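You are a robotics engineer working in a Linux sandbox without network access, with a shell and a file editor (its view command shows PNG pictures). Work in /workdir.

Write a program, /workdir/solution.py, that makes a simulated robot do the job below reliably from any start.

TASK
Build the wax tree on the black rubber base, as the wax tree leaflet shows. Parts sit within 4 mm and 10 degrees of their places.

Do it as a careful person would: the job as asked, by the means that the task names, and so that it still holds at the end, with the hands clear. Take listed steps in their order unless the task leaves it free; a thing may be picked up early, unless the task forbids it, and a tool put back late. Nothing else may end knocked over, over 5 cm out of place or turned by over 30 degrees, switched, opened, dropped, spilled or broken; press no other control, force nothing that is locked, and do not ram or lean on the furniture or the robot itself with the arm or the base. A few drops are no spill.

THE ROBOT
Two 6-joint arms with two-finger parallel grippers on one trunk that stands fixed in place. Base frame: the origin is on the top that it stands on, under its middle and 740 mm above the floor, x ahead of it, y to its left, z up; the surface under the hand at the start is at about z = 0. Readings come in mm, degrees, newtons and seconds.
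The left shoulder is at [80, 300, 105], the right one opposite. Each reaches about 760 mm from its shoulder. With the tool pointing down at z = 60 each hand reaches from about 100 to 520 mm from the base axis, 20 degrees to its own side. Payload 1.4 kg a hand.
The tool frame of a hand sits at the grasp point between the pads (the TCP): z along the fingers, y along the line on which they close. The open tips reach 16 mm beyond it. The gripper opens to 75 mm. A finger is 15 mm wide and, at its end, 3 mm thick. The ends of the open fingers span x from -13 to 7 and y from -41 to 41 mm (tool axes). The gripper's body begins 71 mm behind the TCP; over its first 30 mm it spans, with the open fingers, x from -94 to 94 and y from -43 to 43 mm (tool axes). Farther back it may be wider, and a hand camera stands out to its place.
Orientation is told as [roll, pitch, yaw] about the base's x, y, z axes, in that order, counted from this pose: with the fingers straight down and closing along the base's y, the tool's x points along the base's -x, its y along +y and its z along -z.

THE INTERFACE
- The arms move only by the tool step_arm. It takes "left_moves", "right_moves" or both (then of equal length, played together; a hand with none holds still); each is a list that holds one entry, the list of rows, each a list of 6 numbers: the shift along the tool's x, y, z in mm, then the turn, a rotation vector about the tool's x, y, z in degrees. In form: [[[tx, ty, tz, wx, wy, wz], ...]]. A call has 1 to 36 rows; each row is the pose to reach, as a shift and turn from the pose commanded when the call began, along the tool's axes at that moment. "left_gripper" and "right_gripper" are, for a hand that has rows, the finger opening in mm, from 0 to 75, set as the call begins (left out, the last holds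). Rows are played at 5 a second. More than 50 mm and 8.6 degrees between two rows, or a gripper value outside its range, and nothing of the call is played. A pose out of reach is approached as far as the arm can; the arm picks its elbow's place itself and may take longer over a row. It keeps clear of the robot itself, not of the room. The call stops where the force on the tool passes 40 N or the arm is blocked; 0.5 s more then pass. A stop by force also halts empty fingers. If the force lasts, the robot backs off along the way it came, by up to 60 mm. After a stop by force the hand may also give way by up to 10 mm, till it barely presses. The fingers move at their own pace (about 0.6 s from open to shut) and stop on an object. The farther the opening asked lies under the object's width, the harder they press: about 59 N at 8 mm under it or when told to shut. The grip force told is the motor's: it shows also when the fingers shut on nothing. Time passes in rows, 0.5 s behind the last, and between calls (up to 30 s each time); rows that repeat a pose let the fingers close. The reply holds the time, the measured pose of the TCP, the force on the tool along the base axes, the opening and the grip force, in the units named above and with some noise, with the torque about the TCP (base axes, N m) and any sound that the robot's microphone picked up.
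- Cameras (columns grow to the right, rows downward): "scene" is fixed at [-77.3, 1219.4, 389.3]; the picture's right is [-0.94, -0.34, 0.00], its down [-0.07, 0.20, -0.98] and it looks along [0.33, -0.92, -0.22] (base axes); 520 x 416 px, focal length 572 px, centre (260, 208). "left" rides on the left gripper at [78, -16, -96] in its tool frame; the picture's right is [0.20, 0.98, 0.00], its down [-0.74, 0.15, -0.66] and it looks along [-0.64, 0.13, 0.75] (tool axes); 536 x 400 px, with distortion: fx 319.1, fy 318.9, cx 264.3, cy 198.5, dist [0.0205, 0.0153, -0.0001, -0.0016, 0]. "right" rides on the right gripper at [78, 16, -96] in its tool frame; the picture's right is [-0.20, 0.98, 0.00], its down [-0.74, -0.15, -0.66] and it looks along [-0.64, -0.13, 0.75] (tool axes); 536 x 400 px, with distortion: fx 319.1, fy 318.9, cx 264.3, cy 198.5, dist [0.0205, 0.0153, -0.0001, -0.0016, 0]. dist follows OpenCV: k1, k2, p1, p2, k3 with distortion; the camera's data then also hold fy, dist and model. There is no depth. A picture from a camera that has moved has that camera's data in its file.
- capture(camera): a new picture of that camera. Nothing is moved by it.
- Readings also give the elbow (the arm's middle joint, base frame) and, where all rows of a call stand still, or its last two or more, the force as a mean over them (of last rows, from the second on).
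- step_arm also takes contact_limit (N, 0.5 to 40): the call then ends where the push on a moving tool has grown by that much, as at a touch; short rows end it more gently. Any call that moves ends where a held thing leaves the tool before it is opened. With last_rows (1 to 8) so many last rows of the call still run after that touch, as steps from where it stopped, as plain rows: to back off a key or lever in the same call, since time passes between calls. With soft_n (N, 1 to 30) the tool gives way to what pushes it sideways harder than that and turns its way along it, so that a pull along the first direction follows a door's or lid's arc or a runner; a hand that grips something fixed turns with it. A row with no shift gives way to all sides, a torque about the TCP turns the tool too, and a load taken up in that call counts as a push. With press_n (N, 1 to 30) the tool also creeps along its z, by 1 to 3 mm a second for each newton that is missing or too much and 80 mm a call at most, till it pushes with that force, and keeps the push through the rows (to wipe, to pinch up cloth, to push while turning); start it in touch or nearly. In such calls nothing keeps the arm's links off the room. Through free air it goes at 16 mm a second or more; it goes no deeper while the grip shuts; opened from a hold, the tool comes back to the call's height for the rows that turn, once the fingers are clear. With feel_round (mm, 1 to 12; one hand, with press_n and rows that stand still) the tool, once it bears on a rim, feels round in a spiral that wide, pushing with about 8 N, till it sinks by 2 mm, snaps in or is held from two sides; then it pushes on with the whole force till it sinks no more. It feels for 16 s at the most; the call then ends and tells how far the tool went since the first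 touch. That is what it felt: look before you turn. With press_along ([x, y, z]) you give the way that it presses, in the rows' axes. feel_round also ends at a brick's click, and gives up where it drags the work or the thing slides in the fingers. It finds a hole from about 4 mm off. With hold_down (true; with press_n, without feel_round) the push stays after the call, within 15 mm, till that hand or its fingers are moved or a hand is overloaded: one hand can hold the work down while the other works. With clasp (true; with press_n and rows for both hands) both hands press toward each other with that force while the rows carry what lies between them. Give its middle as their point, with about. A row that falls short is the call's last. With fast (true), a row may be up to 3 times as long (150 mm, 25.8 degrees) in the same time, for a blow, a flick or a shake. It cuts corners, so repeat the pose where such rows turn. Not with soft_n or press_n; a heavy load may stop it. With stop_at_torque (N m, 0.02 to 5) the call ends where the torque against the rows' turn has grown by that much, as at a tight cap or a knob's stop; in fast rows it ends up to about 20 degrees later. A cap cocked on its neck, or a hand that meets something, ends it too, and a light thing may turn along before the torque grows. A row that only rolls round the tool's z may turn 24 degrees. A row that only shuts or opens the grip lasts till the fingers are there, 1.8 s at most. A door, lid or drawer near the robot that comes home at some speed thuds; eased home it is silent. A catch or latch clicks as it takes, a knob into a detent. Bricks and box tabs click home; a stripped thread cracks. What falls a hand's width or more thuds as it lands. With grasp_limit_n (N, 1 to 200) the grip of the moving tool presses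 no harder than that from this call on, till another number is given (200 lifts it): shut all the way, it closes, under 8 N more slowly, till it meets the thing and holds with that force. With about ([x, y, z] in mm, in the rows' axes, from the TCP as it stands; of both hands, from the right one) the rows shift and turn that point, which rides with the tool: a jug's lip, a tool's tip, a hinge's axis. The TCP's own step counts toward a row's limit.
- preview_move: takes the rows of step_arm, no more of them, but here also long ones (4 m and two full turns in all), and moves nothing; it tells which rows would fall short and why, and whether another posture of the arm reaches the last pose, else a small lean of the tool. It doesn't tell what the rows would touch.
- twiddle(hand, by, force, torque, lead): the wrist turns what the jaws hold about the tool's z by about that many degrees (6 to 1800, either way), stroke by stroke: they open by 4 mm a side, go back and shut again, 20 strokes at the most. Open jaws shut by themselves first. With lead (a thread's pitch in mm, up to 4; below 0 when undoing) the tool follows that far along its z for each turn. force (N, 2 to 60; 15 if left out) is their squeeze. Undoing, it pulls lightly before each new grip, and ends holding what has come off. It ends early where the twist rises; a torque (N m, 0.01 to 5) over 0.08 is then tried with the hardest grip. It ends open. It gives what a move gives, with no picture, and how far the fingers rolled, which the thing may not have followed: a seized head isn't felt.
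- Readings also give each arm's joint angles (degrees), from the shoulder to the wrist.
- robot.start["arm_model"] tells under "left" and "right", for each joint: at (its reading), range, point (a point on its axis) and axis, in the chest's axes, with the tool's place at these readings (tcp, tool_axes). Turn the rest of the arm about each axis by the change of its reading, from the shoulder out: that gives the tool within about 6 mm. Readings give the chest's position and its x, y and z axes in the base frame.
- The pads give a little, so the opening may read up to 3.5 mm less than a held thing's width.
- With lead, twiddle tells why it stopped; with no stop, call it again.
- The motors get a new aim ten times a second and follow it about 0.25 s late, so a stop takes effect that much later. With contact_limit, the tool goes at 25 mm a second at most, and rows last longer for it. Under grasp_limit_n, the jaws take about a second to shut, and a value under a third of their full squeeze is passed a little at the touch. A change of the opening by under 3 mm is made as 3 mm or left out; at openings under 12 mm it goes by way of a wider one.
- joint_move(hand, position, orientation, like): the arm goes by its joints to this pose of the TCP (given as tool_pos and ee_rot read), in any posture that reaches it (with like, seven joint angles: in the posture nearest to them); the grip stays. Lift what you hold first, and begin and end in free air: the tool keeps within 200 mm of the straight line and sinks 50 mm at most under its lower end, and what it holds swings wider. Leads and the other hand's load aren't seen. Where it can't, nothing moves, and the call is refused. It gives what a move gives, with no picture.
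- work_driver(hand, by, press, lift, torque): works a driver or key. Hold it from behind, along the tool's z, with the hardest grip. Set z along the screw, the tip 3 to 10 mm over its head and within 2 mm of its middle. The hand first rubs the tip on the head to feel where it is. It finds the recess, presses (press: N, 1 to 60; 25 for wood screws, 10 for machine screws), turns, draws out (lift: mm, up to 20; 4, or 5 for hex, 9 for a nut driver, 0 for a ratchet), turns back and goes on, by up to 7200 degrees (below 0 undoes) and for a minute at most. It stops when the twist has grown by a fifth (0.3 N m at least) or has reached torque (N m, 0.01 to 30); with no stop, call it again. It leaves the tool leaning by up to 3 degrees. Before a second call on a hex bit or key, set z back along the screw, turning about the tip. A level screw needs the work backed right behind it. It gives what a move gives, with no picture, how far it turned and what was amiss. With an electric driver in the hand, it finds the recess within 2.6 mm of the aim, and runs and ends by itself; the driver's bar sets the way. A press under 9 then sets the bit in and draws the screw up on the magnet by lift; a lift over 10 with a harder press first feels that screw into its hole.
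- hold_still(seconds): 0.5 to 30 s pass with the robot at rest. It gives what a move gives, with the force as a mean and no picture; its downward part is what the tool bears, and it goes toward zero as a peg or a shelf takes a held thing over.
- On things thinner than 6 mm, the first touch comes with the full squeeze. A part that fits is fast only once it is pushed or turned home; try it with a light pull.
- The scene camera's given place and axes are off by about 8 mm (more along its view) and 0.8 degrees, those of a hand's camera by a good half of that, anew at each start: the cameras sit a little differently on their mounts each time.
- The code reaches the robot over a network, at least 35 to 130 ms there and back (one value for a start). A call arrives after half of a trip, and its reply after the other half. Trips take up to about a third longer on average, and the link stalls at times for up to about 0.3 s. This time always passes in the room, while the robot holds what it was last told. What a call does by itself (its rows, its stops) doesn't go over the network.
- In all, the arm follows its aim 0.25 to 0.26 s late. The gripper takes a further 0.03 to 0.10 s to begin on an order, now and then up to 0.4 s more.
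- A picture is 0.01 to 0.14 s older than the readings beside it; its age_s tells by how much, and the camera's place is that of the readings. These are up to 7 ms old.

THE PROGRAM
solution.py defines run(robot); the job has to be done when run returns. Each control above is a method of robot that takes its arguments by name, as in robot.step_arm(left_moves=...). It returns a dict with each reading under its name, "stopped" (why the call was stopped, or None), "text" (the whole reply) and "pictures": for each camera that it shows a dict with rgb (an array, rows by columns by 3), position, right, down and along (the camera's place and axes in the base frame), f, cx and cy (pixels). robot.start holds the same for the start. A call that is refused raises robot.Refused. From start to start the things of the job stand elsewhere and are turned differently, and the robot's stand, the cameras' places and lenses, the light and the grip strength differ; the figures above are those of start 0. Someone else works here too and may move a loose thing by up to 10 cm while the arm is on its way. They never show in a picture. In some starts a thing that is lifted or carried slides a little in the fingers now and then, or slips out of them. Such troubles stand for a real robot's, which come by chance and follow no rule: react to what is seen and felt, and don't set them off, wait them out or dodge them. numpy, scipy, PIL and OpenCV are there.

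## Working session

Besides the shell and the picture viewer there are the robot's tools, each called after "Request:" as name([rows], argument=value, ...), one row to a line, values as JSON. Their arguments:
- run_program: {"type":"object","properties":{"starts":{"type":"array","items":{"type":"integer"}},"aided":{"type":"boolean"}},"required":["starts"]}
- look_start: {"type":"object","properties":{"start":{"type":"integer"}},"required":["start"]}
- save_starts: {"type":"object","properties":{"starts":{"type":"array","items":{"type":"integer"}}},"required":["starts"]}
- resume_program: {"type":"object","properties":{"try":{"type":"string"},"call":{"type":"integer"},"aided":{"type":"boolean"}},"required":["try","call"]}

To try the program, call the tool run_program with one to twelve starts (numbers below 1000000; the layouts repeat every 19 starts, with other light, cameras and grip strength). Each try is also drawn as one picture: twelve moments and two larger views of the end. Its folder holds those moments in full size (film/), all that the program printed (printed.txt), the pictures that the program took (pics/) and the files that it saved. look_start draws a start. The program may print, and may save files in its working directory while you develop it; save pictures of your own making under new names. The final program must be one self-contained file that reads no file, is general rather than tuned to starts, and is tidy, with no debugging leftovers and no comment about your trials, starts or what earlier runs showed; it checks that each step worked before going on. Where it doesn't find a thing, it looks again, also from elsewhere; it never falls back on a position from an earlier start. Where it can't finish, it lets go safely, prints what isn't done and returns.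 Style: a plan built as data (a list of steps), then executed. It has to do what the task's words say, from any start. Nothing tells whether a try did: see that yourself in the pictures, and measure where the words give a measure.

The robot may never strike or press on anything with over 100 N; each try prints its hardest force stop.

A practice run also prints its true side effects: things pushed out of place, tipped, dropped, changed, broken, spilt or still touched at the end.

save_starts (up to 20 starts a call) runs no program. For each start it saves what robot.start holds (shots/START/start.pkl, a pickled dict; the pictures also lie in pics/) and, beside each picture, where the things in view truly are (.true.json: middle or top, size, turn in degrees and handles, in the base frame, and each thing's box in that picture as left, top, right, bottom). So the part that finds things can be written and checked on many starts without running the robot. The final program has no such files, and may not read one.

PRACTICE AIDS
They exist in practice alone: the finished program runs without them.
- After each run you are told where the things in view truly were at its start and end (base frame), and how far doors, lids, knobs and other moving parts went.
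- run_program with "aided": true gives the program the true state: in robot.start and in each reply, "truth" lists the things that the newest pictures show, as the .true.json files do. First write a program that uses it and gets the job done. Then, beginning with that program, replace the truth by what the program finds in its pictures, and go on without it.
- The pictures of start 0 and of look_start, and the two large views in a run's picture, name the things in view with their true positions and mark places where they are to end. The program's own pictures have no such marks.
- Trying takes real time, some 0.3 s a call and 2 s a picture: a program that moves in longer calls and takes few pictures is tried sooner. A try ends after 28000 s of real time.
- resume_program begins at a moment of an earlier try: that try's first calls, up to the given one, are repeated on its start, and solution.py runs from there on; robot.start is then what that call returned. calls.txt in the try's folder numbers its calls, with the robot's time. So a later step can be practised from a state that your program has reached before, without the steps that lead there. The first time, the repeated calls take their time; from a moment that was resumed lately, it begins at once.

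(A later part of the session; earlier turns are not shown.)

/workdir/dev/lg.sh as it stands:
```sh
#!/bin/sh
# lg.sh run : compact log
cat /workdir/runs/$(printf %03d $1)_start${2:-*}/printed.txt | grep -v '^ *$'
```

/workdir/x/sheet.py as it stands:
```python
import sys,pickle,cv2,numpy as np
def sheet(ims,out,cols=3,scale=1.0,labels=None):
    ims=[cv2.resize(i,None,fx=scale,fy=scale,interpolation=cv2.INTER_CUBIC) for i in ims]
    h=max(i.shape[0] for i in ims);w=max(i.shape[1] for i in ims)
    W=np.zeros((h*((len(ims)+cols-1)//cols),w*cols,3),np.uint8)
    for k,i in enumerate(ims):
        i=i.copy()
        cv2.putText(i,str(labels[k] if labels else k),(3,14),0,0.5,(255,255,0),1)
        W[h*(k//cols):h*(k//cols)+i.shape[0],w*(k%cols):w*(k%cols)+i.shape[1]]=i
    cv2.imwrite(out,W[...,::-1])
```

View /workdir/v/a.png

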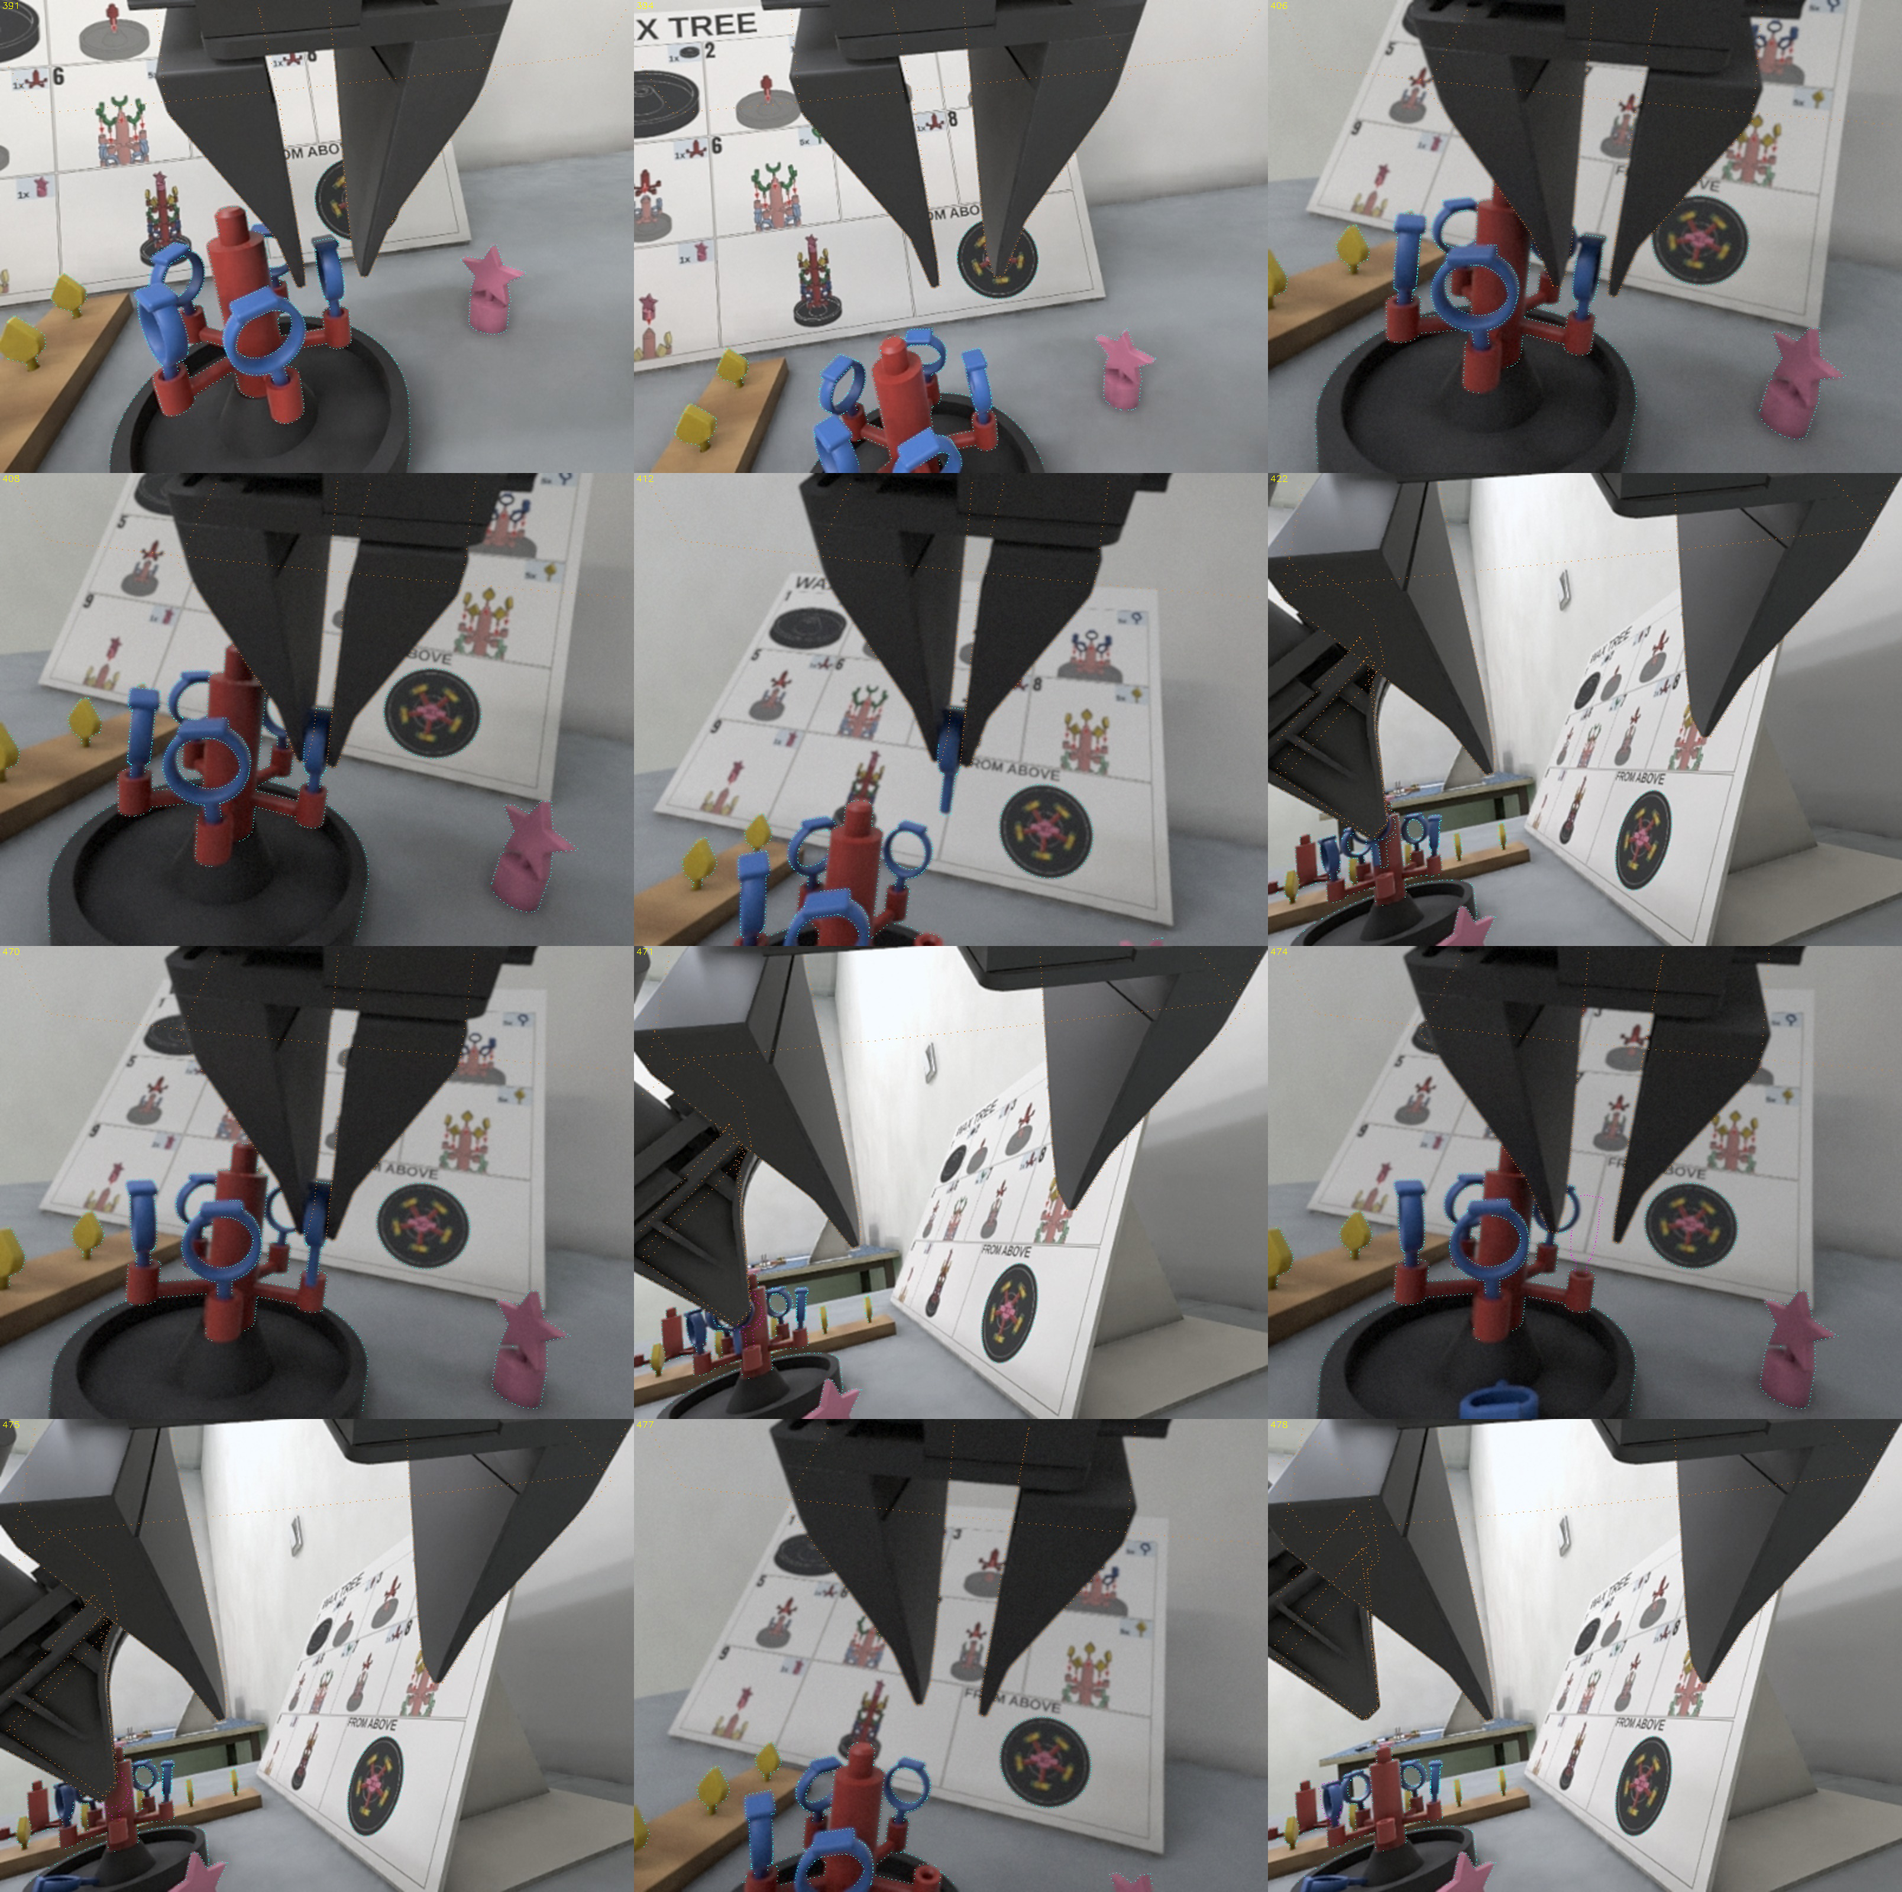

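```bash
cd /workdir; cat dev/sh.py; cat dev/tt.py; ls runs/038_start51/pics | sed -n 1,5p; OMP_NUM_THREADS=1 python dev/tt.py 38 51 386 423 | cut -c1-250 | grep -v -E 'nudge|glide|error' | head -80
```

```text
import sys,glob,cv2
sys.path.insert(0,'/workdir/x')
from sheet import sheet
# usage: sh.py run:start cols scale n1 n2 ... (or a-b)
r,s=(sys.argv[1].split(':')+['*'])[:2]
run=glob.glob(f'/workdir/runs/{int(r):03d}_start{s}')[0]
allf={int(f.split('/o_')[1][:4]):f for f in glob.glob(run+'/o_*')}
ns=[]
for a in sys.argv[4:]:
    lo,hi=(a.split('-')*2)[:2];ns+=[n for n in sorted(allf) if int(lo)<=n<=int(hi)]
sheet([cv2.imread(allf[n])[...,::-1] for n in ns],'/workdir/v/a.png',int(sys.argv[2]),float(sys.argv[3]),[str(n) for n in ns])
# tt.py run start from to: log interleaved with the true tree
from util import *
import subprocess,glob
r,s,a,b=sys.argv[1:5];a=int(a);b=int(b)
d=f'/workdir/runs/{int(r):03d}_start{s}';tr={};c=None
for l in records(d+'/looks.pkl'):
    T=l['truth'] or []
    for t in T:
        if 'rubber' in t['name']: c=np.array(t['centre'][:2])
    if c is None or not a<=l['n']<=b: continue
    T=[t for t in T if t['name'].startswith('wax') and norm(np.array(t['centre'])[:2]-c)<50]
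    W=sorted([t for t in T if 'wheel' in t['name'] or 'star' in t['name']],key=lambda t:t['centre'][2])
    o=' '.join(f"W({t['centre'][0]-c[0]:.0f},{t['centre'][1]-c[1]:.0f},{t['centre'][2]:.0f}){wrap(t['yaw'],72):.0f}/{t['tilt']}" for t in W)
    for nm in 'drop','cres','ring':
        P=sorted([t for t in T if nm in t['name']],key=lambda t:heading(np.array(t['centre'][:2])-c))
        if P:
            w=min(W,key=lambda w:abs(w['centre'][2]-8-P[0]['centre'][2]),default={'yaw':0})
            o+=f' {nm[:2]} '+' '.join(f"{wrap(t['yaw']-w['yaw'],36):.0f}/{t['tilt']}" for t in P)
    tr[l['n']]=o
on=False
for line in subprocess.run(['sh','lg.sh',r,s],capture_output=True,text=True).stdout.splitlines():
    m=re.match(r'(\d+) t',line)
    if m:
        n=int(m[1]);on=a<=n<=b
        if on: print(n,line.split()[3],'TRUE',tr.get(n,''))
    elif on and not line.startswith(('TREE','CHECK','      error')): print(re.sub(r' +',' ',re.sub(r' sd .*','',line))[:150])
1001_left.json
1001_left.png
1002_right.json
1002_right.png
1004_left.json
```

```bash
cd /workdir; cat src/g_world.py
```

```text
# ---------------------------------------------------------------- seeing

class Ground:
    """A map of where the table has been seen to be bare. Elsewhere there may be boards, blocks and bars."""

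    CELL, CLUTTER = 4, 18
    XS, YS = np.arange(0, 680, CELL), np.arange(-520, 760, CELL)
    POINTS = grid(XS, YS, [0])

    def __init__(self):
        self.bare, self.margins = np.zeros(len(self.POINTS)), np.full(len(self.POINTS), -np.inf)

    def note(self, picture, camera, hidden):
        seen = carry(inv(camera), self.POINTS)
        pixels, far = picture.pixels(seen), norm(seen, axis=1)
        shown = picture.shows(pixels, 1) & (seen[:, 2] > 1) & (far < min(2.5 * camera[2, 3], 450))
        column, row = pixels[shown].round().astype(int).T
        grey = picture.grey[row, column]
        trust = 0.5 * (1 - hidden[row, column]) * np.where(grey, 1, (camera[2, 3] / far[shown]) ** 3)  # low views miss spots behind things
        self.bare[shown] += trust * (grey - self.bare[shown])
        bare = np.uint8(self.bare > 0.3).reshape(len(self.XS), -1)
        outside, inside = (cv2.distanceTransform(mask, cv2.DIST_L2, 5).ravel() for mask in (bare, 1 - bare))
        self.margins = self.CELL * (outside - inside)

    def height(self, points, berths):
        """How high each point has to be to give the clutter a berth."""
        cells = ((points - self.POINTS[0]) / self.CELL).round().astype(int)
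        margins = self.margins[np.ravel_multi_index((cells[..., 0], cells[..., 1]), (len(self.XS), len(self.YS)), 'clip')]
        return np.interp(margins - berths, (-8, 12), (1, 0)) * (self.CLUTTER + berths / 3)


class World:
    """The arms and the things that their cameras have found."""

    BOARD_TOP = 14
    SHOVE = [4, 4, 0.05, 0.1, 0.1, 6]  # how a thing may move on the table,
    WOBBLE = [0.3, 0.3, 0.6, 3, 3, 4]  # in its seat,
    SLIDE = [3, 0.5, 3, 3, 9, 3]  # and in the fingers, along the tool's axes

    def __init__(self, robot):
        self.robot, self.belief, self.ground, self.things = robot, Belief(), Ground(), []
        self.arms = [Arm(robot, side, self.belief) for side in FEET]
        self.losses = []  # where things have gone missing
        self.bearings = []  # directions in which the right camera has seen things that the left one found

    def oriented(self, arm):
        """Whether an arm knows its place well enough not to take a pattern for its neighbour."""
        return arm is self.arms[0] or len(self.bearings) > 2

    def other(self, arm):
        return self.arms[arm is self.arms[0]]

    def loose(self, name):
        """The things of a name that lie on their own and were seen there from two places."""
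        return [thing for thing in self.things if thing.name == name and not thing.parent and thing.proven]

    def borne(self, thing):
        return [other for other in self.things if thing in other.stack()[1:]]

    def load(self, arm):
        return [thing for thing in self.things if arm.held in thing.stack()]

    @staticmethod
    def slide(thing, sigmas):
        """The covariance for a held thing that shifts and turns between the pads, along the tool's axes."""
        effect = adjoint(inv(thing.pose) @ shift(PINCH))
        return effect @ variance(sigmas) @ effect.T

    def jolt(self, thing):
        """The covariance for how a thing may have moved on its own, if it is not where it was."""
        if isinstance(thing.parent, Tool):
            return self.slide(thing, self.SLIDE)
        if thing.parent:
            return variance(self.WOBBLE)
        steady = not thing.kind.foot and not slanted(thing.pose)
        return level_variance(thing.pose, self.SHOVE) + (not steady) * variance(self.WOBBLE)

    def forget(self, thing):
        for each in [each for each in self.things if thing in each.stack()]:
            self.losses += [each.middle()] * each.proven
            self.things.remove(each)
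            self.belief.remove(each)

    def solids(self, arm):
        """The solids of the hands, and of each thing that may be in view, in the frame of an arm's camera."""
        back = inv(arm.camera.place())

        def in_view(solid):
            middle = carry(solid.pose, solid.shape.middle)
            return (np.abs(middle[:2]) < middle[2] * arm.lens.centre / arm.lens.focal + 1.3 * solid.shape.radius).all()

        hands = [solid._replace(pose=back @ solid.pose) for each in self.arms for solid in each.solids()]
        things = {thing: Solid(thing.kind.colour, thing.kind.shape, back @ thing.place()) for thing in self.things}
        return list(filter(in_view, hands)), {thing: solid for thing, solid in things.items() if in_view(solid)}

    def capture(self, arm):
        return Picture(self.robot.capture(camera=arm.side)['pictures'][arm.side])

    def learn(self, rates, fit, floor):
        """The measurement that a fit amounts to, where it is no better than a floor; and how surprising it is."""
        strength, axes = np.linalg.eigh(fit.information)
        axes, strength = axes[:, strength > 1e-3].T, strength[strength > 1e-3]
        sensitivity, surprise = axes @ rates, axes @ fit.pull / strength
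        noise = np.diag(1 / strength) + axes @ floor @ axes.T
        oddness = surprise @ np.linalg.solve(sensitivity @ self.belief.spread @ sensitivity.T + noise, surprise)
        return (sensitivity, surprise, noise), oddness

    def find_fingers(self, picture, arm):
        """Finds how a camera sits on its hand from the outline of the fingers."""
        pieces = [shape.points[piece] + side * arm.opening / 2 * Y for side, shape in FINGERS.items() for piece in shape.pieces]
        pose, rates = arm.tool.seen_from(arm.camera)
        roots = Solid('black', Shape([grid((-90, 5), (-80, 80), (-42, -100))]), pose)
        fit = picture.fit(Solid('black', Shape(pieces), pose), rates @ self.belief.spread @ rates.T, [roots], True)
        if fit and fit.share > 0.72:
            self.belief.measure(*self.learn(rates, fit, variance([0.3] * 3 + [0.25] * 3))[0])
            arm.finger_fits += 1

    def look(self, arm, explore=False, steady=()):
        """Takes a picture and brings the belief up to date; the steady things have just been seen by the other camera.
        Tells for the things that it could judge whether they are there."""
        picture = self.capture(arm)
        if arm.finger_fits < 3 and arm.opening > 70:
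            self.find_fingers(picture, arm)
        eye, oriented = arm.camera.place()[:3, 3], self.oriented(arm)
        ranges = {thing: norm(thing.middle() - eye) for thing in self.solids(arm)[1] if oriented or not thing.kind.foot}
        near = sorted((thing for thing in ranges if ranges[thing] < 450), key=ranges.get)[:None if explore else 16]
        near.sort(key=lambda thing: (not thing.proven, len(thing.misses), ranges[thing] / thing.kind.shape.radius ** 0.5))
        verdicts = {}
        for thing in near:
            movable = list(itertools.takewhile(lambda each: each not in steady and not verdicts.get(each), thing.stack()))
            verdict = self.track(picture, arm, thing, movable, any(verdicts.values()))
            if verdict is not None:
                verdicts[thing] = verdict
                self.judge(thing, verdict, eye)
            if verdict and not oriented:
                thing.note(self.bearings, eye)
        for older, thing in itertools.combinations(list(self.things), 2):
            double = thing.kind.colour == older.kind.colour and not thing.proven and not older.misses
            if double and norm(thing.middle() - older.middle()) < 0.7 * older.kind.shape.radius:
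                self.forget(thing)
        if oriented:
            hands, things = self.solids(arm)
            known = grown(picture.paint(hands + [solid for thing, solid in things.items() if not thing.misses]), 2)
            self.ground.note(picture, arm.camera.place(), known)
        if oriented and explore:
            self.discover(picture, arm, 1 - known)
            self.follow_base(picture, arm)
        return verdicts

    def judge(self, thing, seen, eye):
        """Notes whether a thing was seen. One that is missed from several sides is gone, unless what bears it has moved."""
        if seen:
            thing.misses.clear()
            thing.note(thing.sights, eye)
        elif not any(below.misses for below in thing.stack()[1:]):
            thing.note(thing.misses, eye)
            if len(thing.misses) > thing.proven + bool(thing.parent) and not self.borne(thing) and not isinstance(thing.parent, Tool):
                self.forget(thing)

    def follow_base(self, picture, arm):
        """If the base has turned up elsewhere, moves the tree there."""
        bases = self.loose('base')
        if len(bases) < 2 or not bases[0].misses:
            return
        old, new = bases[0], bases[-1]
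        new.pose = shift(new.pose[:3, 3] - old.pose[:3, 3]) @ old.pose
        for thing in sorted(self.borne(old), key=lambda thing: len(thing.stack())):
            thing.sights, thing.misses = [], []
            thing.loosen(self.jolt(thing) if thing.kind.foot else variance([0, 0, 0, 0, 0, 4]))
            if thing.parent is old:
                thing.parent = new
            elif not thing.kind.foot:
                self.turn_tier(picture, arm, thing)
        self.forget(old)

    def turn_tier(self, picture, arm, wheel):
        """Turns a wheel with its patterns till their colours agree with a picture."""
        tier = [wheel] + [thing for thing in self.things if thing.parent is wheel and thing.kind.foot]

        def agreement(yaw):
            pose = inv(arm.camera.place()) @ wheel.place() @ turn(yaw * Z) @ inv(wheel.place())
            solids = [Solid(thing.kind.colour, thing.kind.shape, pose @ thing.place()) for thing in tier]
            return sum(cv2.mean(picture.likeness[solid.colour], picture.paint([solid]))[0] for solid in solids) - abs(yaw) / 3000

        wheel.pose = wheel.pose @ turn(max(range(-180, 180, 4), key=agreement) * Z)

    def hiding(self, arm, thing):
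        """The solids that may hide some of a thing."""
        hands, things = self.solids(arm)
        solids = hands + [solid for other, solid in things.items() if other is not thing]
        place = thing.place()
        if thing.kind.foot and place[2, 3] < self.BOARD_TOP and not fallen(place):
            solids.append(Solid('wood', BOARD, inv(arm.camera.place()) @ shift(place[:3, 3] * [1, 1, 0])))
        return solids

    def track(self, picture, arm, thing, movable, anchored):
        """Fits a thing that may have moved with some of its stack. Gives whether it is there, or None if the picture
        cannot tell. Unless the picture is anchored by other things, the arm may be off as well."""
        kind = thing.kind
        pose, rates = thing.seen_from(arm.camera)
        solid, others = Solid(kind.colour, kind.shape, pose), self.hiding(arm, thing)
        watched = thing is self.other(arm).held  # the camera that rides with it misjudges its distance alike each time
        doubt = watched * shift_variance(0.006 * self.other(arm).camera.seen_from(thing)[0][:3, 3])
        spread, sight = rates @ self.belief.spread @ rates.T + doubt, inv(pose)[:3, 3]
        scale = picture.focal[0] / norm(sight)
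        fit = picture.fit(solid, spread, others, search=scale * (np.diag(spread) @ [1, 1, 1, 0.3, 0.3, 0]) ** 0.5 > 3)
        if fit is None or fit.count < max(0.45 * scale * kind.shape.radius, 14) and not watched:
            return None
        plain = fit.count > 1.2 * scale * kind.shape.radius and scale > 0.9
        if fit.share < 0.8:
            wide = 3 * spread + sum(rates[:, each.rows] @ self.jolt(each) @ rates[:, each.rows].T for each in movable)
            second = picture.fit(solid, wide, others, search=True)
            if second and second.share > max(0.5 + fit.share / 2, 0.78) and second.count > 0.7 * fit.count:
                fit = second
            elif fit.share < 0.62 and plain and movable and self.respin(picture, thing, solid, wide, others):
                return self.track(picture, arm, thing, [], anchored)
        if fit.share < (0.62 if thing.proven else 0.75):
            return False if plain and fit.share < 0.5 else None
        floor = variance([0.05, 0.05, 0.05, 0.25, 0.25, 0.4 if kind.period else 1000]) + shift_variance(0.002 * sight)
        thing.loosen(doubt)
        for boldness in 0.3, 1, 4:
            measurement, oddness = self.learn(rates, fit, floor)
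            if oddness < 25:
                break
            if anchored and not movable:
                return None
            for each in movable:
                each.loosen(boldness * self.jolt(each))
            if not anchored:
                arm.tool.doubt()
            if not thing.proven:
                thing.sights.clear()
        self.belief.measure(*measurement)
        return True

    def respin(self, picture, thing, solid, spread, others):
        """Tries whether a part on the tree has spun in its seat, and if so turns it."""
        stride = thing.kind.period // 6 * isinstance(thing.parent, Thing)
        spin = variance([0, 0, 0, 3, 3, stride / 2])
        fits = [picture.fit(solid._replace(pose=solid.pose @ turn(k * stride * Z)), spread + spin, others, search=True)
                for k in range(-2, 4) if stride]
        best = max((fit for fit in fits if fit and fit.share > 0.85 and fit.count > 20), key=lambda fit: fit.count * fit.share ** 4, default=None)
        if best:
            thing.pose = thing.pose @ turn(six_of(inv(solid.pose) @ best.pose)[3:])
            thing.loosen(spin + self.jolt(thing))
        return bool(best)

    def discover(self, picture, arm, free):
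        """Tries to explain each patch of colour that no known thing accounts for."""
        for colour, mask in picture.masks.items():
            mask = cv2.morphologyEx(mask, cv2.MORPH_CLOSE, np.ones((9, 9))) if colour == 'black' else mask
            patches = cv2.morphologyEx(mask.astype(np.uint8) * free, cv2.MORPH_OPEN, np.ones((9, 9) if colour == 'black' else (1, 1)))
            boxes = cv2.connectedComponentsWithStats(patches)[2][1:]
            for box in sorted(boxes[boxes[:, 4] > 70].tolist(), key=lambda box: -box[4])[:8]:
                for score, name, pose in self.guesses(picture, arm, colour, (mask - 0.5) * free, box)[:2]:
                    if score > 0.5 and self.admit(picture, arm, name, pose, slanted(pose)):
                        break

    def resting_poses(self, kind):
        """The ways in which a kind stands or lies, or leans on something after a fall, each at many headings."""
        yield [shift(kind.foot * Z) @ turn(yaw * Z) for yaw in range(0, kind.period % 360 or 1, 12)]
        leaning = itertools.product((60, 90, 120) if kind.foot else (20, 60, 90, 120), range(0, kind.period or 1, 45))
        for tilt, roll in {*kind.lying, *(leaning if self.losses and kind.lying else ())}:
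            pose = turn(tilt * X) @ turn(roll * Z)
            pose[2, 3] = -carry(pose, kind.shape.points)[:, 2].min()
            yield [turn(yaw * Z) @ pose for yaw in range(0, 360, 15)]

    def guesses(self, picture, arm, colour, evidence, box):
        """For each way of resting, the pose that best explains a patch, as (score, name, pose); the best comes first."""
        camera, found = arm.camera.place(), []

        def put(pose, shape, pixel):
            middle, ray = carry(pose, shape.middle), camera[:3, :3] @ picture.ray(pixel)
            reach = np.clip((middle[2] - camera[2, 3]) / min(ray[2], -0.01), 60, 480)
            return shift((camera[:3, 3] + reach * ray - middle) * [1, 1, 0]) @ pose

        def slid(pose, shape):
            solid = Solid(colour, shape, inv(camera) @ pose)
            score, move = picture.match(solid, evidence, box)
            return score, put(pose, shape, picture.pixels(carry(solid.pose, shape.middle)) + move)

        centre = np.array(box[:2]) + np.array(box[2:4]) / 2
        if -430 * unit(camera[:3, :3] @ picture.ray(centre))[2] < camera[2, 3] - 30:
            return found
        for name, kind in KINDS.items():
            for poses in self.resting_poses(kind) if kind.colour == colour else ():
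                score, pose = max((slid(put(pose, kind.shape, centre), kind.shape) for pose in poses), key=lambda pair: pair[0])
                if score > 0.3:
                    score, pose = slid(pose, kind.shape)
                    found.append((score - 0.05 * slanted(pose), name, pose))
        return sorted(found, key=lambda guess: -guess[0])

    def admit(self, picture, arm, name, pose, rough):
        """Adds a thing if its outline fits near a guessed pose. After a rough guess, it starts over from that fit."""
        kind, camera = KINDS[name], arm.camera.place()
        resting = [9, 14, 14] if slanted(pose) else [0.15, 0.3, 0.3]
        thing = Thing(self.belief, name, pose, level_variance(pose, [4, 4, *resting, 10]))
        self.things.append(thing)
        seen, rates = thing.seen_from(arm.camera)
        sight, others = inv(seen)[:3, 3], self.hiding(arm, thing)
        sight = sight / (pose[2, :3] @ sight)
        height = pose[2, :3] @ (rates @ self.belief.spread @ rates.T)[:3, :3] @ pose[2, :3]
        spread = level_variance(pose, [2, 2, 0.1, resting[1] + 1, resting[2] + 1, 10]) + height * shift_variance(sight)
        fit = picture.fit(Solid(kind.colour, kind.shape, seen), spread, others, search=True)
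        scale = picture.focal[0] / norm(pose[:3, 3] - camera[:3, 3])
        if fit is None or rough or fit.share < 0.75 or fit.count < 1.1 * scale * kind.shape.radius:
            self.forget(thing)
            return bool(fit and rough) and self.admit(picture, arm, name, camera @ fit.pose, False)
        thing.loosen(level_variance(pose, [60, 60, 0, 0, 0, 20]))
        angle = 5 if slanted(pose) else 1
        floor = variance([0.3, 0.3, 0.3, angle, angle, 1 + angle if kind.period else 1000]) + shift_variance(2 * sight)
        self.belief.measure(*self.learn(rates, fit, floor)[0])
        thing.note(thing.sights, camera[:3, 3])
        return True
```

```bash
cd /workdir; cat src/d_belief.py src/e_picture.py
```

```text
# ---------------------------------------------------------------- what is believed

class Belief:
    """An extended Kalman filter; each frame owns some rows of its covariance."""

    def __init__(self):
        self.frames = []
        self.spread = np.zeros((0, 0))

    def add(self, frame, spread):
        frame.rows = len(self.spread) + np.arange(len(spread))
        self.frames.append(frame)
        self.spread = block_diag(self.spread, spread)

    def remove(self, frame):
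        self.frames.remove(frame)
        self.spread = np.delete(np.delete(self.spread, frame.rows, 0), frame.rows, 1)
        for other in self.frames:
            if other.rows[0] > frame.rows[0]:
                other.rows = other.rows - len(frame.rows)

    def measure(self, sensitivity, surprise, noise):
        shared = sensitivity @ self.spread
        gain = np.linalg.solve(shared @ sensitivity.T + noise, shared).T
        self.spread -= gain @ shared
        self.spread = (self.spread + self.spread.T) / 2
        step = gain @ surprise
        for frame in self.frames:
            frame.correct(step[frame.rows])


class Frame:
    """An uncertain pose that rides on another frame, or on the table if it has no parent."""

    def __init__(self, belief, parent, pose, spread):
        self.belief, self.parent, self.pose = belief, parent, pose
        self.effect = np.eye(6)
        belief.add(self, spread)

    def correct(self, step):
        self.pose = self.pose @ motion(step)

    def place(self):
        return self.parent.place() @ self.pose if self.parent else self.pose

    def sensitivity(self):
        """How this frame moves, in its own axes, with each unknown of the filter."""
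        if self.parent:
            rates = adjoint(inv(self.pose)) @ self.parent.sensitivity()
        else:
            rates = np.zeros((6, len(self.belief.spread)))
        rates[:, self.rows] += self.effect
        return rates

    def seen_from(self, other):
        """This frame's pose in another one, and that pose's sensitivity."""
        if other is None:
            return self.place(), self.sensitivity()
        pose = inv(other.place()) @ self.place()
        return pose, self.sensitivity() - adjoint(inv(pose)) @ other.sensitivity()

    def loosen(self, spread):
        self.belief.spread[np.ix_(self.rows, self.rows)] += spread

    def attach(self, parent):
        self.pose, rates = self.seen_from(parent)
        self.parent = parent
        spread = self.belief.spread
        spread[self.rows] = rates @ spread
        spread[:, self.rows] = spread @ rates.T


class Tool(Frame):
    """The tool's true pose. A joint is off by a fixed angle, by its give and its play under load, and by chance."""

    CHANCE = np.array([0.12, 0.07, 0.07, 0.09, 0.09, 0.1])

    def __init__(self, belief, foot):
        sigmas = np.r_[2, 1, 1, 2.5, 2.5, 4, [0.02] * 3, [0.05] * 3, [0.1] * 6, self.CHANCE]
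        super().__init__(belief, foot, np.eye(4), variance(sigmas))
        self.errors = np.outer([0, -0.05, -0.08, 0], np.ones(6))
        self.joints, self.causes = np.zeros(6), np.ones((4, 6))

    def offset(self):
        return (self.errors * self.causes).sum(0)

    def correct(self, step):
        self.errors += step.reshape(4, 6)
        self.pose = forward(self.joints + self.offset())[0]

    def doubt(self):
        self.loosen(variance(np.r_[[0.03] * 6, [0] * 12, self.CHANCE]))

    def follow(self, joints, aim):
        """Takes the joints' readings after a move."""
        load = weight_torque(joints) / STIFFNESS + aim - joints
        self.joints, self.causes[1], self.causes[2] = joints, load, np.tanh(load / 0.3)
        self.errors[3] = 0
        chance, spread = self.rows[18:], self.belief.spread
        spread[chance] = 0
        spread[:, chance] = 0
        self.loosen(variance(np.r_[[0.015] * 6, [0] * 12, self.CHANCE]))
        self.pose = forward(joints + self.offset())[0]
        self.effect = np.tile(jacobian(joints + self.offset()), 4) * self.causes.ravel()


class Thing(Frame):
    """A part of the kit. It lies loose, rides on a tool, or sits on another thing."""

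    APART = np.cos(13 * RAD)

    def __init__(self, belief, name, pose, spread):
        super().__init__(belief, None, pose, spread)
        self.name = name
        self.sights, self.misses = [], []  # directions, well apart, in which it was seen, and has been missed since
        self.tries = []  # the tool's poses on it in which a hand has set out to take it

    @property
    def kind(self):
        return KINDS[self.name]

    @property
    def checked(self):
        return len(self.sights) > 1

    @property
    def proven(self):
        return self.parent is not None or self.checked

    def note(self, directions, eye):
        way = unit(self.middle() - eye)
        if all(way @ before < self.APART for before in directions):
            directions.append(way)

    def stack(self):
        """This thing and those that it sits on."""
        return [self] + (self.parent.stack() if isinstance(self.parent, Thing) else [])

    def come_to_rest(self):
        """Notes that a part of the trunk, left alone, stands straight on the axis of what bears it."""
        straight, which = shift(self.pose[2, 3] * Z) @ turn(heading(self.pose[:3, 0]) * Z), [0, 1, 3, 4]
        self.belief.measure(np.eye(len(self.belief.spread))[self.rows[which]], six_of(inv(self.pose) @ straight)[which],
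                            variance([0.5, 0.5, 0.7, 0.7]))

    def middle(self):
        return carry(self.place(), self.kind.shape.middle)

    def balls(self):
        return np.c_[carry(self.place(), self.kind.balls[:, :3]), self.kind.balls[:, 3]]
# ---------------------------------------------------------------- pictures

COLOURS = {  # the hues at which a likeness sets in, is full, wanes and ends; the saturations at which it sets in and is full
    'red': ((338, 348, 369, 380), (0.15, 0.5)), 'pink': ((285, 315, 345, 356), (0.07, 0.3)),
    'yellow': ((33, 43, 62, 80), (0.15, 0.55)), 'green': ((60, 95, 155, 185), (0.07, 0.33)),
    'blue': ((180, 205, 245, 300), (0.12, 0.4))}

Solid = namedtuple('Solid', 'colour shape pose')
Fit = namedtuple('Fit', 'pose information pull share count')


class Lens:
    def __init__(self, data):
        self.focal = np.array([data['f'], data.get('fy', data['f'])])
        self.centre = np.array([data['cx'], data['cy']]) - 0.4
        self.distortion = np.array(data.get('dist', np.zeros(5)), float)
        self.size = np.array(data['rgb'].shape[1::-1])

    def pixels(self, points):
        x, y = np.moveaxis(points[..., :2] / np.maximum(points[..., 2:], 1), -1, 0)
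        k1, k2, p1, p2, k3 = self.distortion
        r = np.minimum(x * x + y * y, 1.5)
        swell = 1 + r * (k1 + r * (k2 + r * k3)) + np.clip(2 * p1 * y + 2 * p2 * x, -0.02, 0.02)
        return np.stack([x * swell + p2 * r, y * swell + p1 * r], -1) * self.focal + self.centre

    def ray(self, pixel):
        ray = Z.copy()
        for _ in range(4):
            ray[:2] += (pixel - self.pixels(ray)) / self.focal
        return ray

    def shows(self, pixels, margin):
        return ((pixels > margin) & (pixels < self.size - 1 - margin)).all(-1)

    def paint(self, solids):
        canvas = np.zeros(self.size[::-1], np.uint8)
        for _, shape, pose in solids:
            points = carry(pose, shape.points)
            corners = (8 * self.pixels(points)).astype(np.int32)
            for piece in shape.pieces:
                if points[piece, 2].min() > 15:
                    cv2.fillConvexPoly(canvas, cv2.convexHull(corners[piece]), 1, shift=3)
        return canvas


def grown(mask, pixels):
    return cv2.dilate(mask, cv2.getStructuringElement(cv2.MORPH_ELLIPSE, (2 * pixels + 1,) * 2))


def sample(image, pixels):
    return cv2.remap(image, pixels.astype(np.float32), None, cv2.INTER_LINEAR, borderMode=cv2.BORDER_REPLICATE)


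class Picture(Lens):
    """A picture in which solids, posed in the camera's frame, are fitted by their outlines."""

    FEWEST = 7  # points of an outline

    def __init__(self, data):
        super().__init__(data)
        tints = unit(data['rgb'][::8, ::8].reshape(-1, 3) + 1.0) * 3 ** 0.5
        greys = tints[np.argsort(np.ptp(tints, axis=1))[:len(tints) * 3 // 4]]
        self.rgb = (data['rgb'] / np.median(greys, axis=0)).astype(np.float32)
        hue, saturation, value = cv2.split(cv2.cvtColor(cv2.GaussianBlur(self.rgb, (0, 0), 0.7), cv2.COLOR_RGB2HSV))
        chroma = saturation * value
        self.grey = chroma < 0.22 * value
        self.likeness = {'black': -4 * np.log(value + 10)}
        self.masks = {'black': np.float32((value < 0.42 * np.percentile(value[::4, ::4], 70)) & (chroma < 16))}
        for colour, (hues, (pale, full)) in COLOURS.items():
            by_hue = np.interp(range(361), hues, (0, 1, 1, 0), period=360).astype(np.float32)[hue.astype(int)]
            self.likeness[colour] = by_hue * np.clip((chroma / (value + 8) - pale) / (full - pale), 0, 1)
            self.masks[colour] = np.float32(self.likeness[colour] > 0.55)

    def contour(self, solid, others):
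        """The points of a solid's outline, in its own frame, that stand out clearly, and their normals."""
        colour, shape, pose = solid
        points, normals = shape.outline(inv(pose)[:3, 3], (2 + shape.radius / 50) / self.focal[0])
        seen = carry(pose, points)
        keep = np.flatnonzero((seen[:, 2] > 25) & self.shows(self.pixels(seen), 5))
        for other in [solid] + others:
            sight, outward = unit(seen[keep]), normals[keep] @ pose[:3, :3].T / self.focal[0]
            rays = unit(np.vstack([sight + pixels * outward for pixels in (0.3, 2.5, -2)]))
            eye = inv(other.pose)
            reach = other.shape.hit(eye[:3, 3], rays @ eye[:3, :3].T).reshape(3, -1)
            hidden = (reach < norm(seen[keep], axis=1)).any(0) & (other is not solid)
            blends = np.isfinite(reach[:2]).any(0) & (other.colour == colour)
            keep = keep[~hidden & ~blends]
        return points[keep], normals[keep]

    def project(self, pose, points, normals):
        """Pixels and normals of outline points, and how far each moves along its normal as the solid moves."""
        seen = carry(pose, points)
        pixels = self.pixels(seen)
        outward = unit(self.pixels(seen + 0.1 * normals @ pose[:3, :3].T) - pixels)
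        scaled = outward * self.focal
        slope = np.c_[scaled, -(scaled * seen[:, :2]).sum(1) / seen[:, 2]] / seen[:, 2:] @ pose[:3, :3]
        return pixels, outward, np.c_[slope, np.cross(points, slope) * RAD]

    def edges(self, colour, pixels, outward, reach):
        """How far along each normal the colour ends, and whether it does so within reach."""
        def profile(image, start, steps):
            return sample(image, pixels[:, None] + outward[:, None] * (start[:, None] + steps)[..., None])

        steps = np.arange(-reach - 2, reach + 2.1, 0.5)
        middles, start = steps[2:-2], np.zeros(len(pixels))
        if colour == 'black':
            inside = -np.sqrt(profile(self.rgb, start, steps).mean(2)) / 5
        else:
            inside = profile(self.likeness[colour], start, steps)
        drop = inside[:, :-4] - inside[:, 4:]
        offset, found = middles[(drop * (2 * reach + 1 - np.abs(middles))).argmax(1)], drop.max(1) > 0.18
        steps = np.arange(-2.5, 2.6, 0.5)
        for _ in range(2):
            colours = profile(self.rgb, offset, steps)
            colours *= (colours / (colours.mean((1, 2), keepdims=True) + 1)) ** 0.4 / 1.4  # blur favours the bright side
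            if colour == 'yellow':  # in shade it differs from wood and red wax by little but its hue
                hue = unit(np.cross(colours[:, 0].mean(0), np.ones(3)))
                colours += 2 * colours @ np.outer(hue, hue)
            if colour != 'black':
                colours -= 0.8 * colours.mean(2, keepdims=True)
            contrast = colours[:, 0] - colours[:, -1]
            fall = np.maximum(((colours[:, :-2] - colours[:, 2:]) * unit(contrast)[:, None]).sum(2), 0) ** 3 + 1e-6
            offset = offset + fall @ steps[1:-1] / fall.sum(1)
        return offset + (0.15 if colour == 'black' else 0.07), found & (norm(contrast, axis=1) > 12)

    def search(self, solid, points, normals, spread):
        """The pose, among those that the covariance allows, at which the outline best encloses the colour."""
        pixels, outward, rates = self.project(solid.pose, points, normals)
        drift = np.stack([self.pixels(carry(solid.pose @ motion(step), points)) - pixels for step in np.eye(6)])
        few = slice(None, None, 1 + len(points) // 90)
        root = np.linalg.cholesky(spread)
        doubt = norm(rates @ root, axis=1).mean()
        draws = np.random.default_rng(0).normal(size=(1500, 6))
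        draws[0] = 0
        best = np.zeros(6)
        for scale, count in (1.3, 1500), (0.5, 600), (0.2, 300), (0.1, 200):
            blur = np.clip(doubt * scale / 6, 0.8, 5)
            mask = cv2.GaussianBlur(self.likeness[solid.colour], (0, 0), blur)
            tried = best + scale * draws[:count]
            moved = pixels[few] + np.tensordot(tried @ root.T, drift[:, few], 1)
            step = (1 + blur) * outward[few]
            score = np.clip(sample(mask, moved - step) - sample(mask, moved + step), -0.5, 1).mean(1)
            best = tried[np.argmax(score - 0.004 * (tried ** 2).sum(1))]
        return solid.pose @ motion(root @ best)

    def fit(self, solid, spread, others, search=False):
        """Fits a solid whose pose is known up to a covariance. Gives None if too little of it is in view."""
        spread = spread + 1e-6 * np.eye(6)
        prior, pose = inv(spread), solid.pose
        points, normals = self.contour(solid, others)
        if search and len(points) >= self.FEWEST:
            pose = self.search(solid, points, normals, spread)
        traced = solid.pose
        for reach in (5, 4, 3, 2, 2) if search else (4, 3, 2):
            if np.abs(six_of(inv(traced) @ pose)).max() > 2:
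                traced = pose
                points, normals = self.contour(solid._replace(pose=pose), others)
            if len(points) < self.FEWEST:
                return None
            pixels, outward, rates = self.project(pose, points, normals)
            offset, found = self.edges(solid.colour, pixels, outward, reach)
            weight = found / (1 + (offset / (0.12 * reach ** 2)) ** 2) / 0.5 ** 2
            rates, gone = np.c_[rates, np.ones(len(rates))], six_of(inv(solid.pose) @ pose)
            table = (rates.T * weight) @ np.c_[rates, offset + rates[:, :6] @ gone]
            table = table[:6] - np.outer(table[:6, 6], table[6]) / (table[6, 6] + 0.15 ** -2)  # edges share a bias
            information, pull = table[:, :6], table[:, 7]
            step = np.linalg.solve(information + prior, pull)
            pose = solid.pose @ motion(step)
        hits = found & (np.abs(offset - rates[:, :6] @ (step - gone)) < 1)
        shaded = (sample(self.rgb, (pixels - 2 * outward)[None])[0].max(1) < 40) & (solid.colour != 'black')
        return Fit(pose, information, pull, hits.mean() / (1 - min(np.mean(shaded & ~hits), 0.2)), len(points))

    def match(self, solid, evidence, box):
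        """Slides a solid's silhouette over a box of the picture. Gives the best score, up to 1, and that shift."""
        silhouette = self.paint([solid])
        x, y, width, height = cv2.boundingRect(silhouette)
        left, top, box_width, box_height, area = box
        if not 0.35 * area < cv2.countNonZero(silhouette) < 2.5 * area:
            return 0, np.zeros(2)
        inside = np.pad(silhouette[y:y + height, x:x + width], 4)
        rim = grown(inside, 4) - grown(inside, 1)
        kernel = (inside / inside.sum() - rim / rim.sum()).astype(np.float32)
        size = np.maximum([box_width, box_height], [width, height]) + np.abs([box_width - width, box_height - height]) + 16
        corner = np.array([left + box_width // 2, top + box_height // 2]) - size // 2
        window = cv2.warpAffine(evidence, np.c_[np.eye(2), -corner], tuple(size.tolist()))
        _, score, _, at = cv2.minMaxLoc(cv2.matchTemplate(window, kernel, cv2.TM_CCORR))
        return score, corner + at + 4 - (x, y)
```

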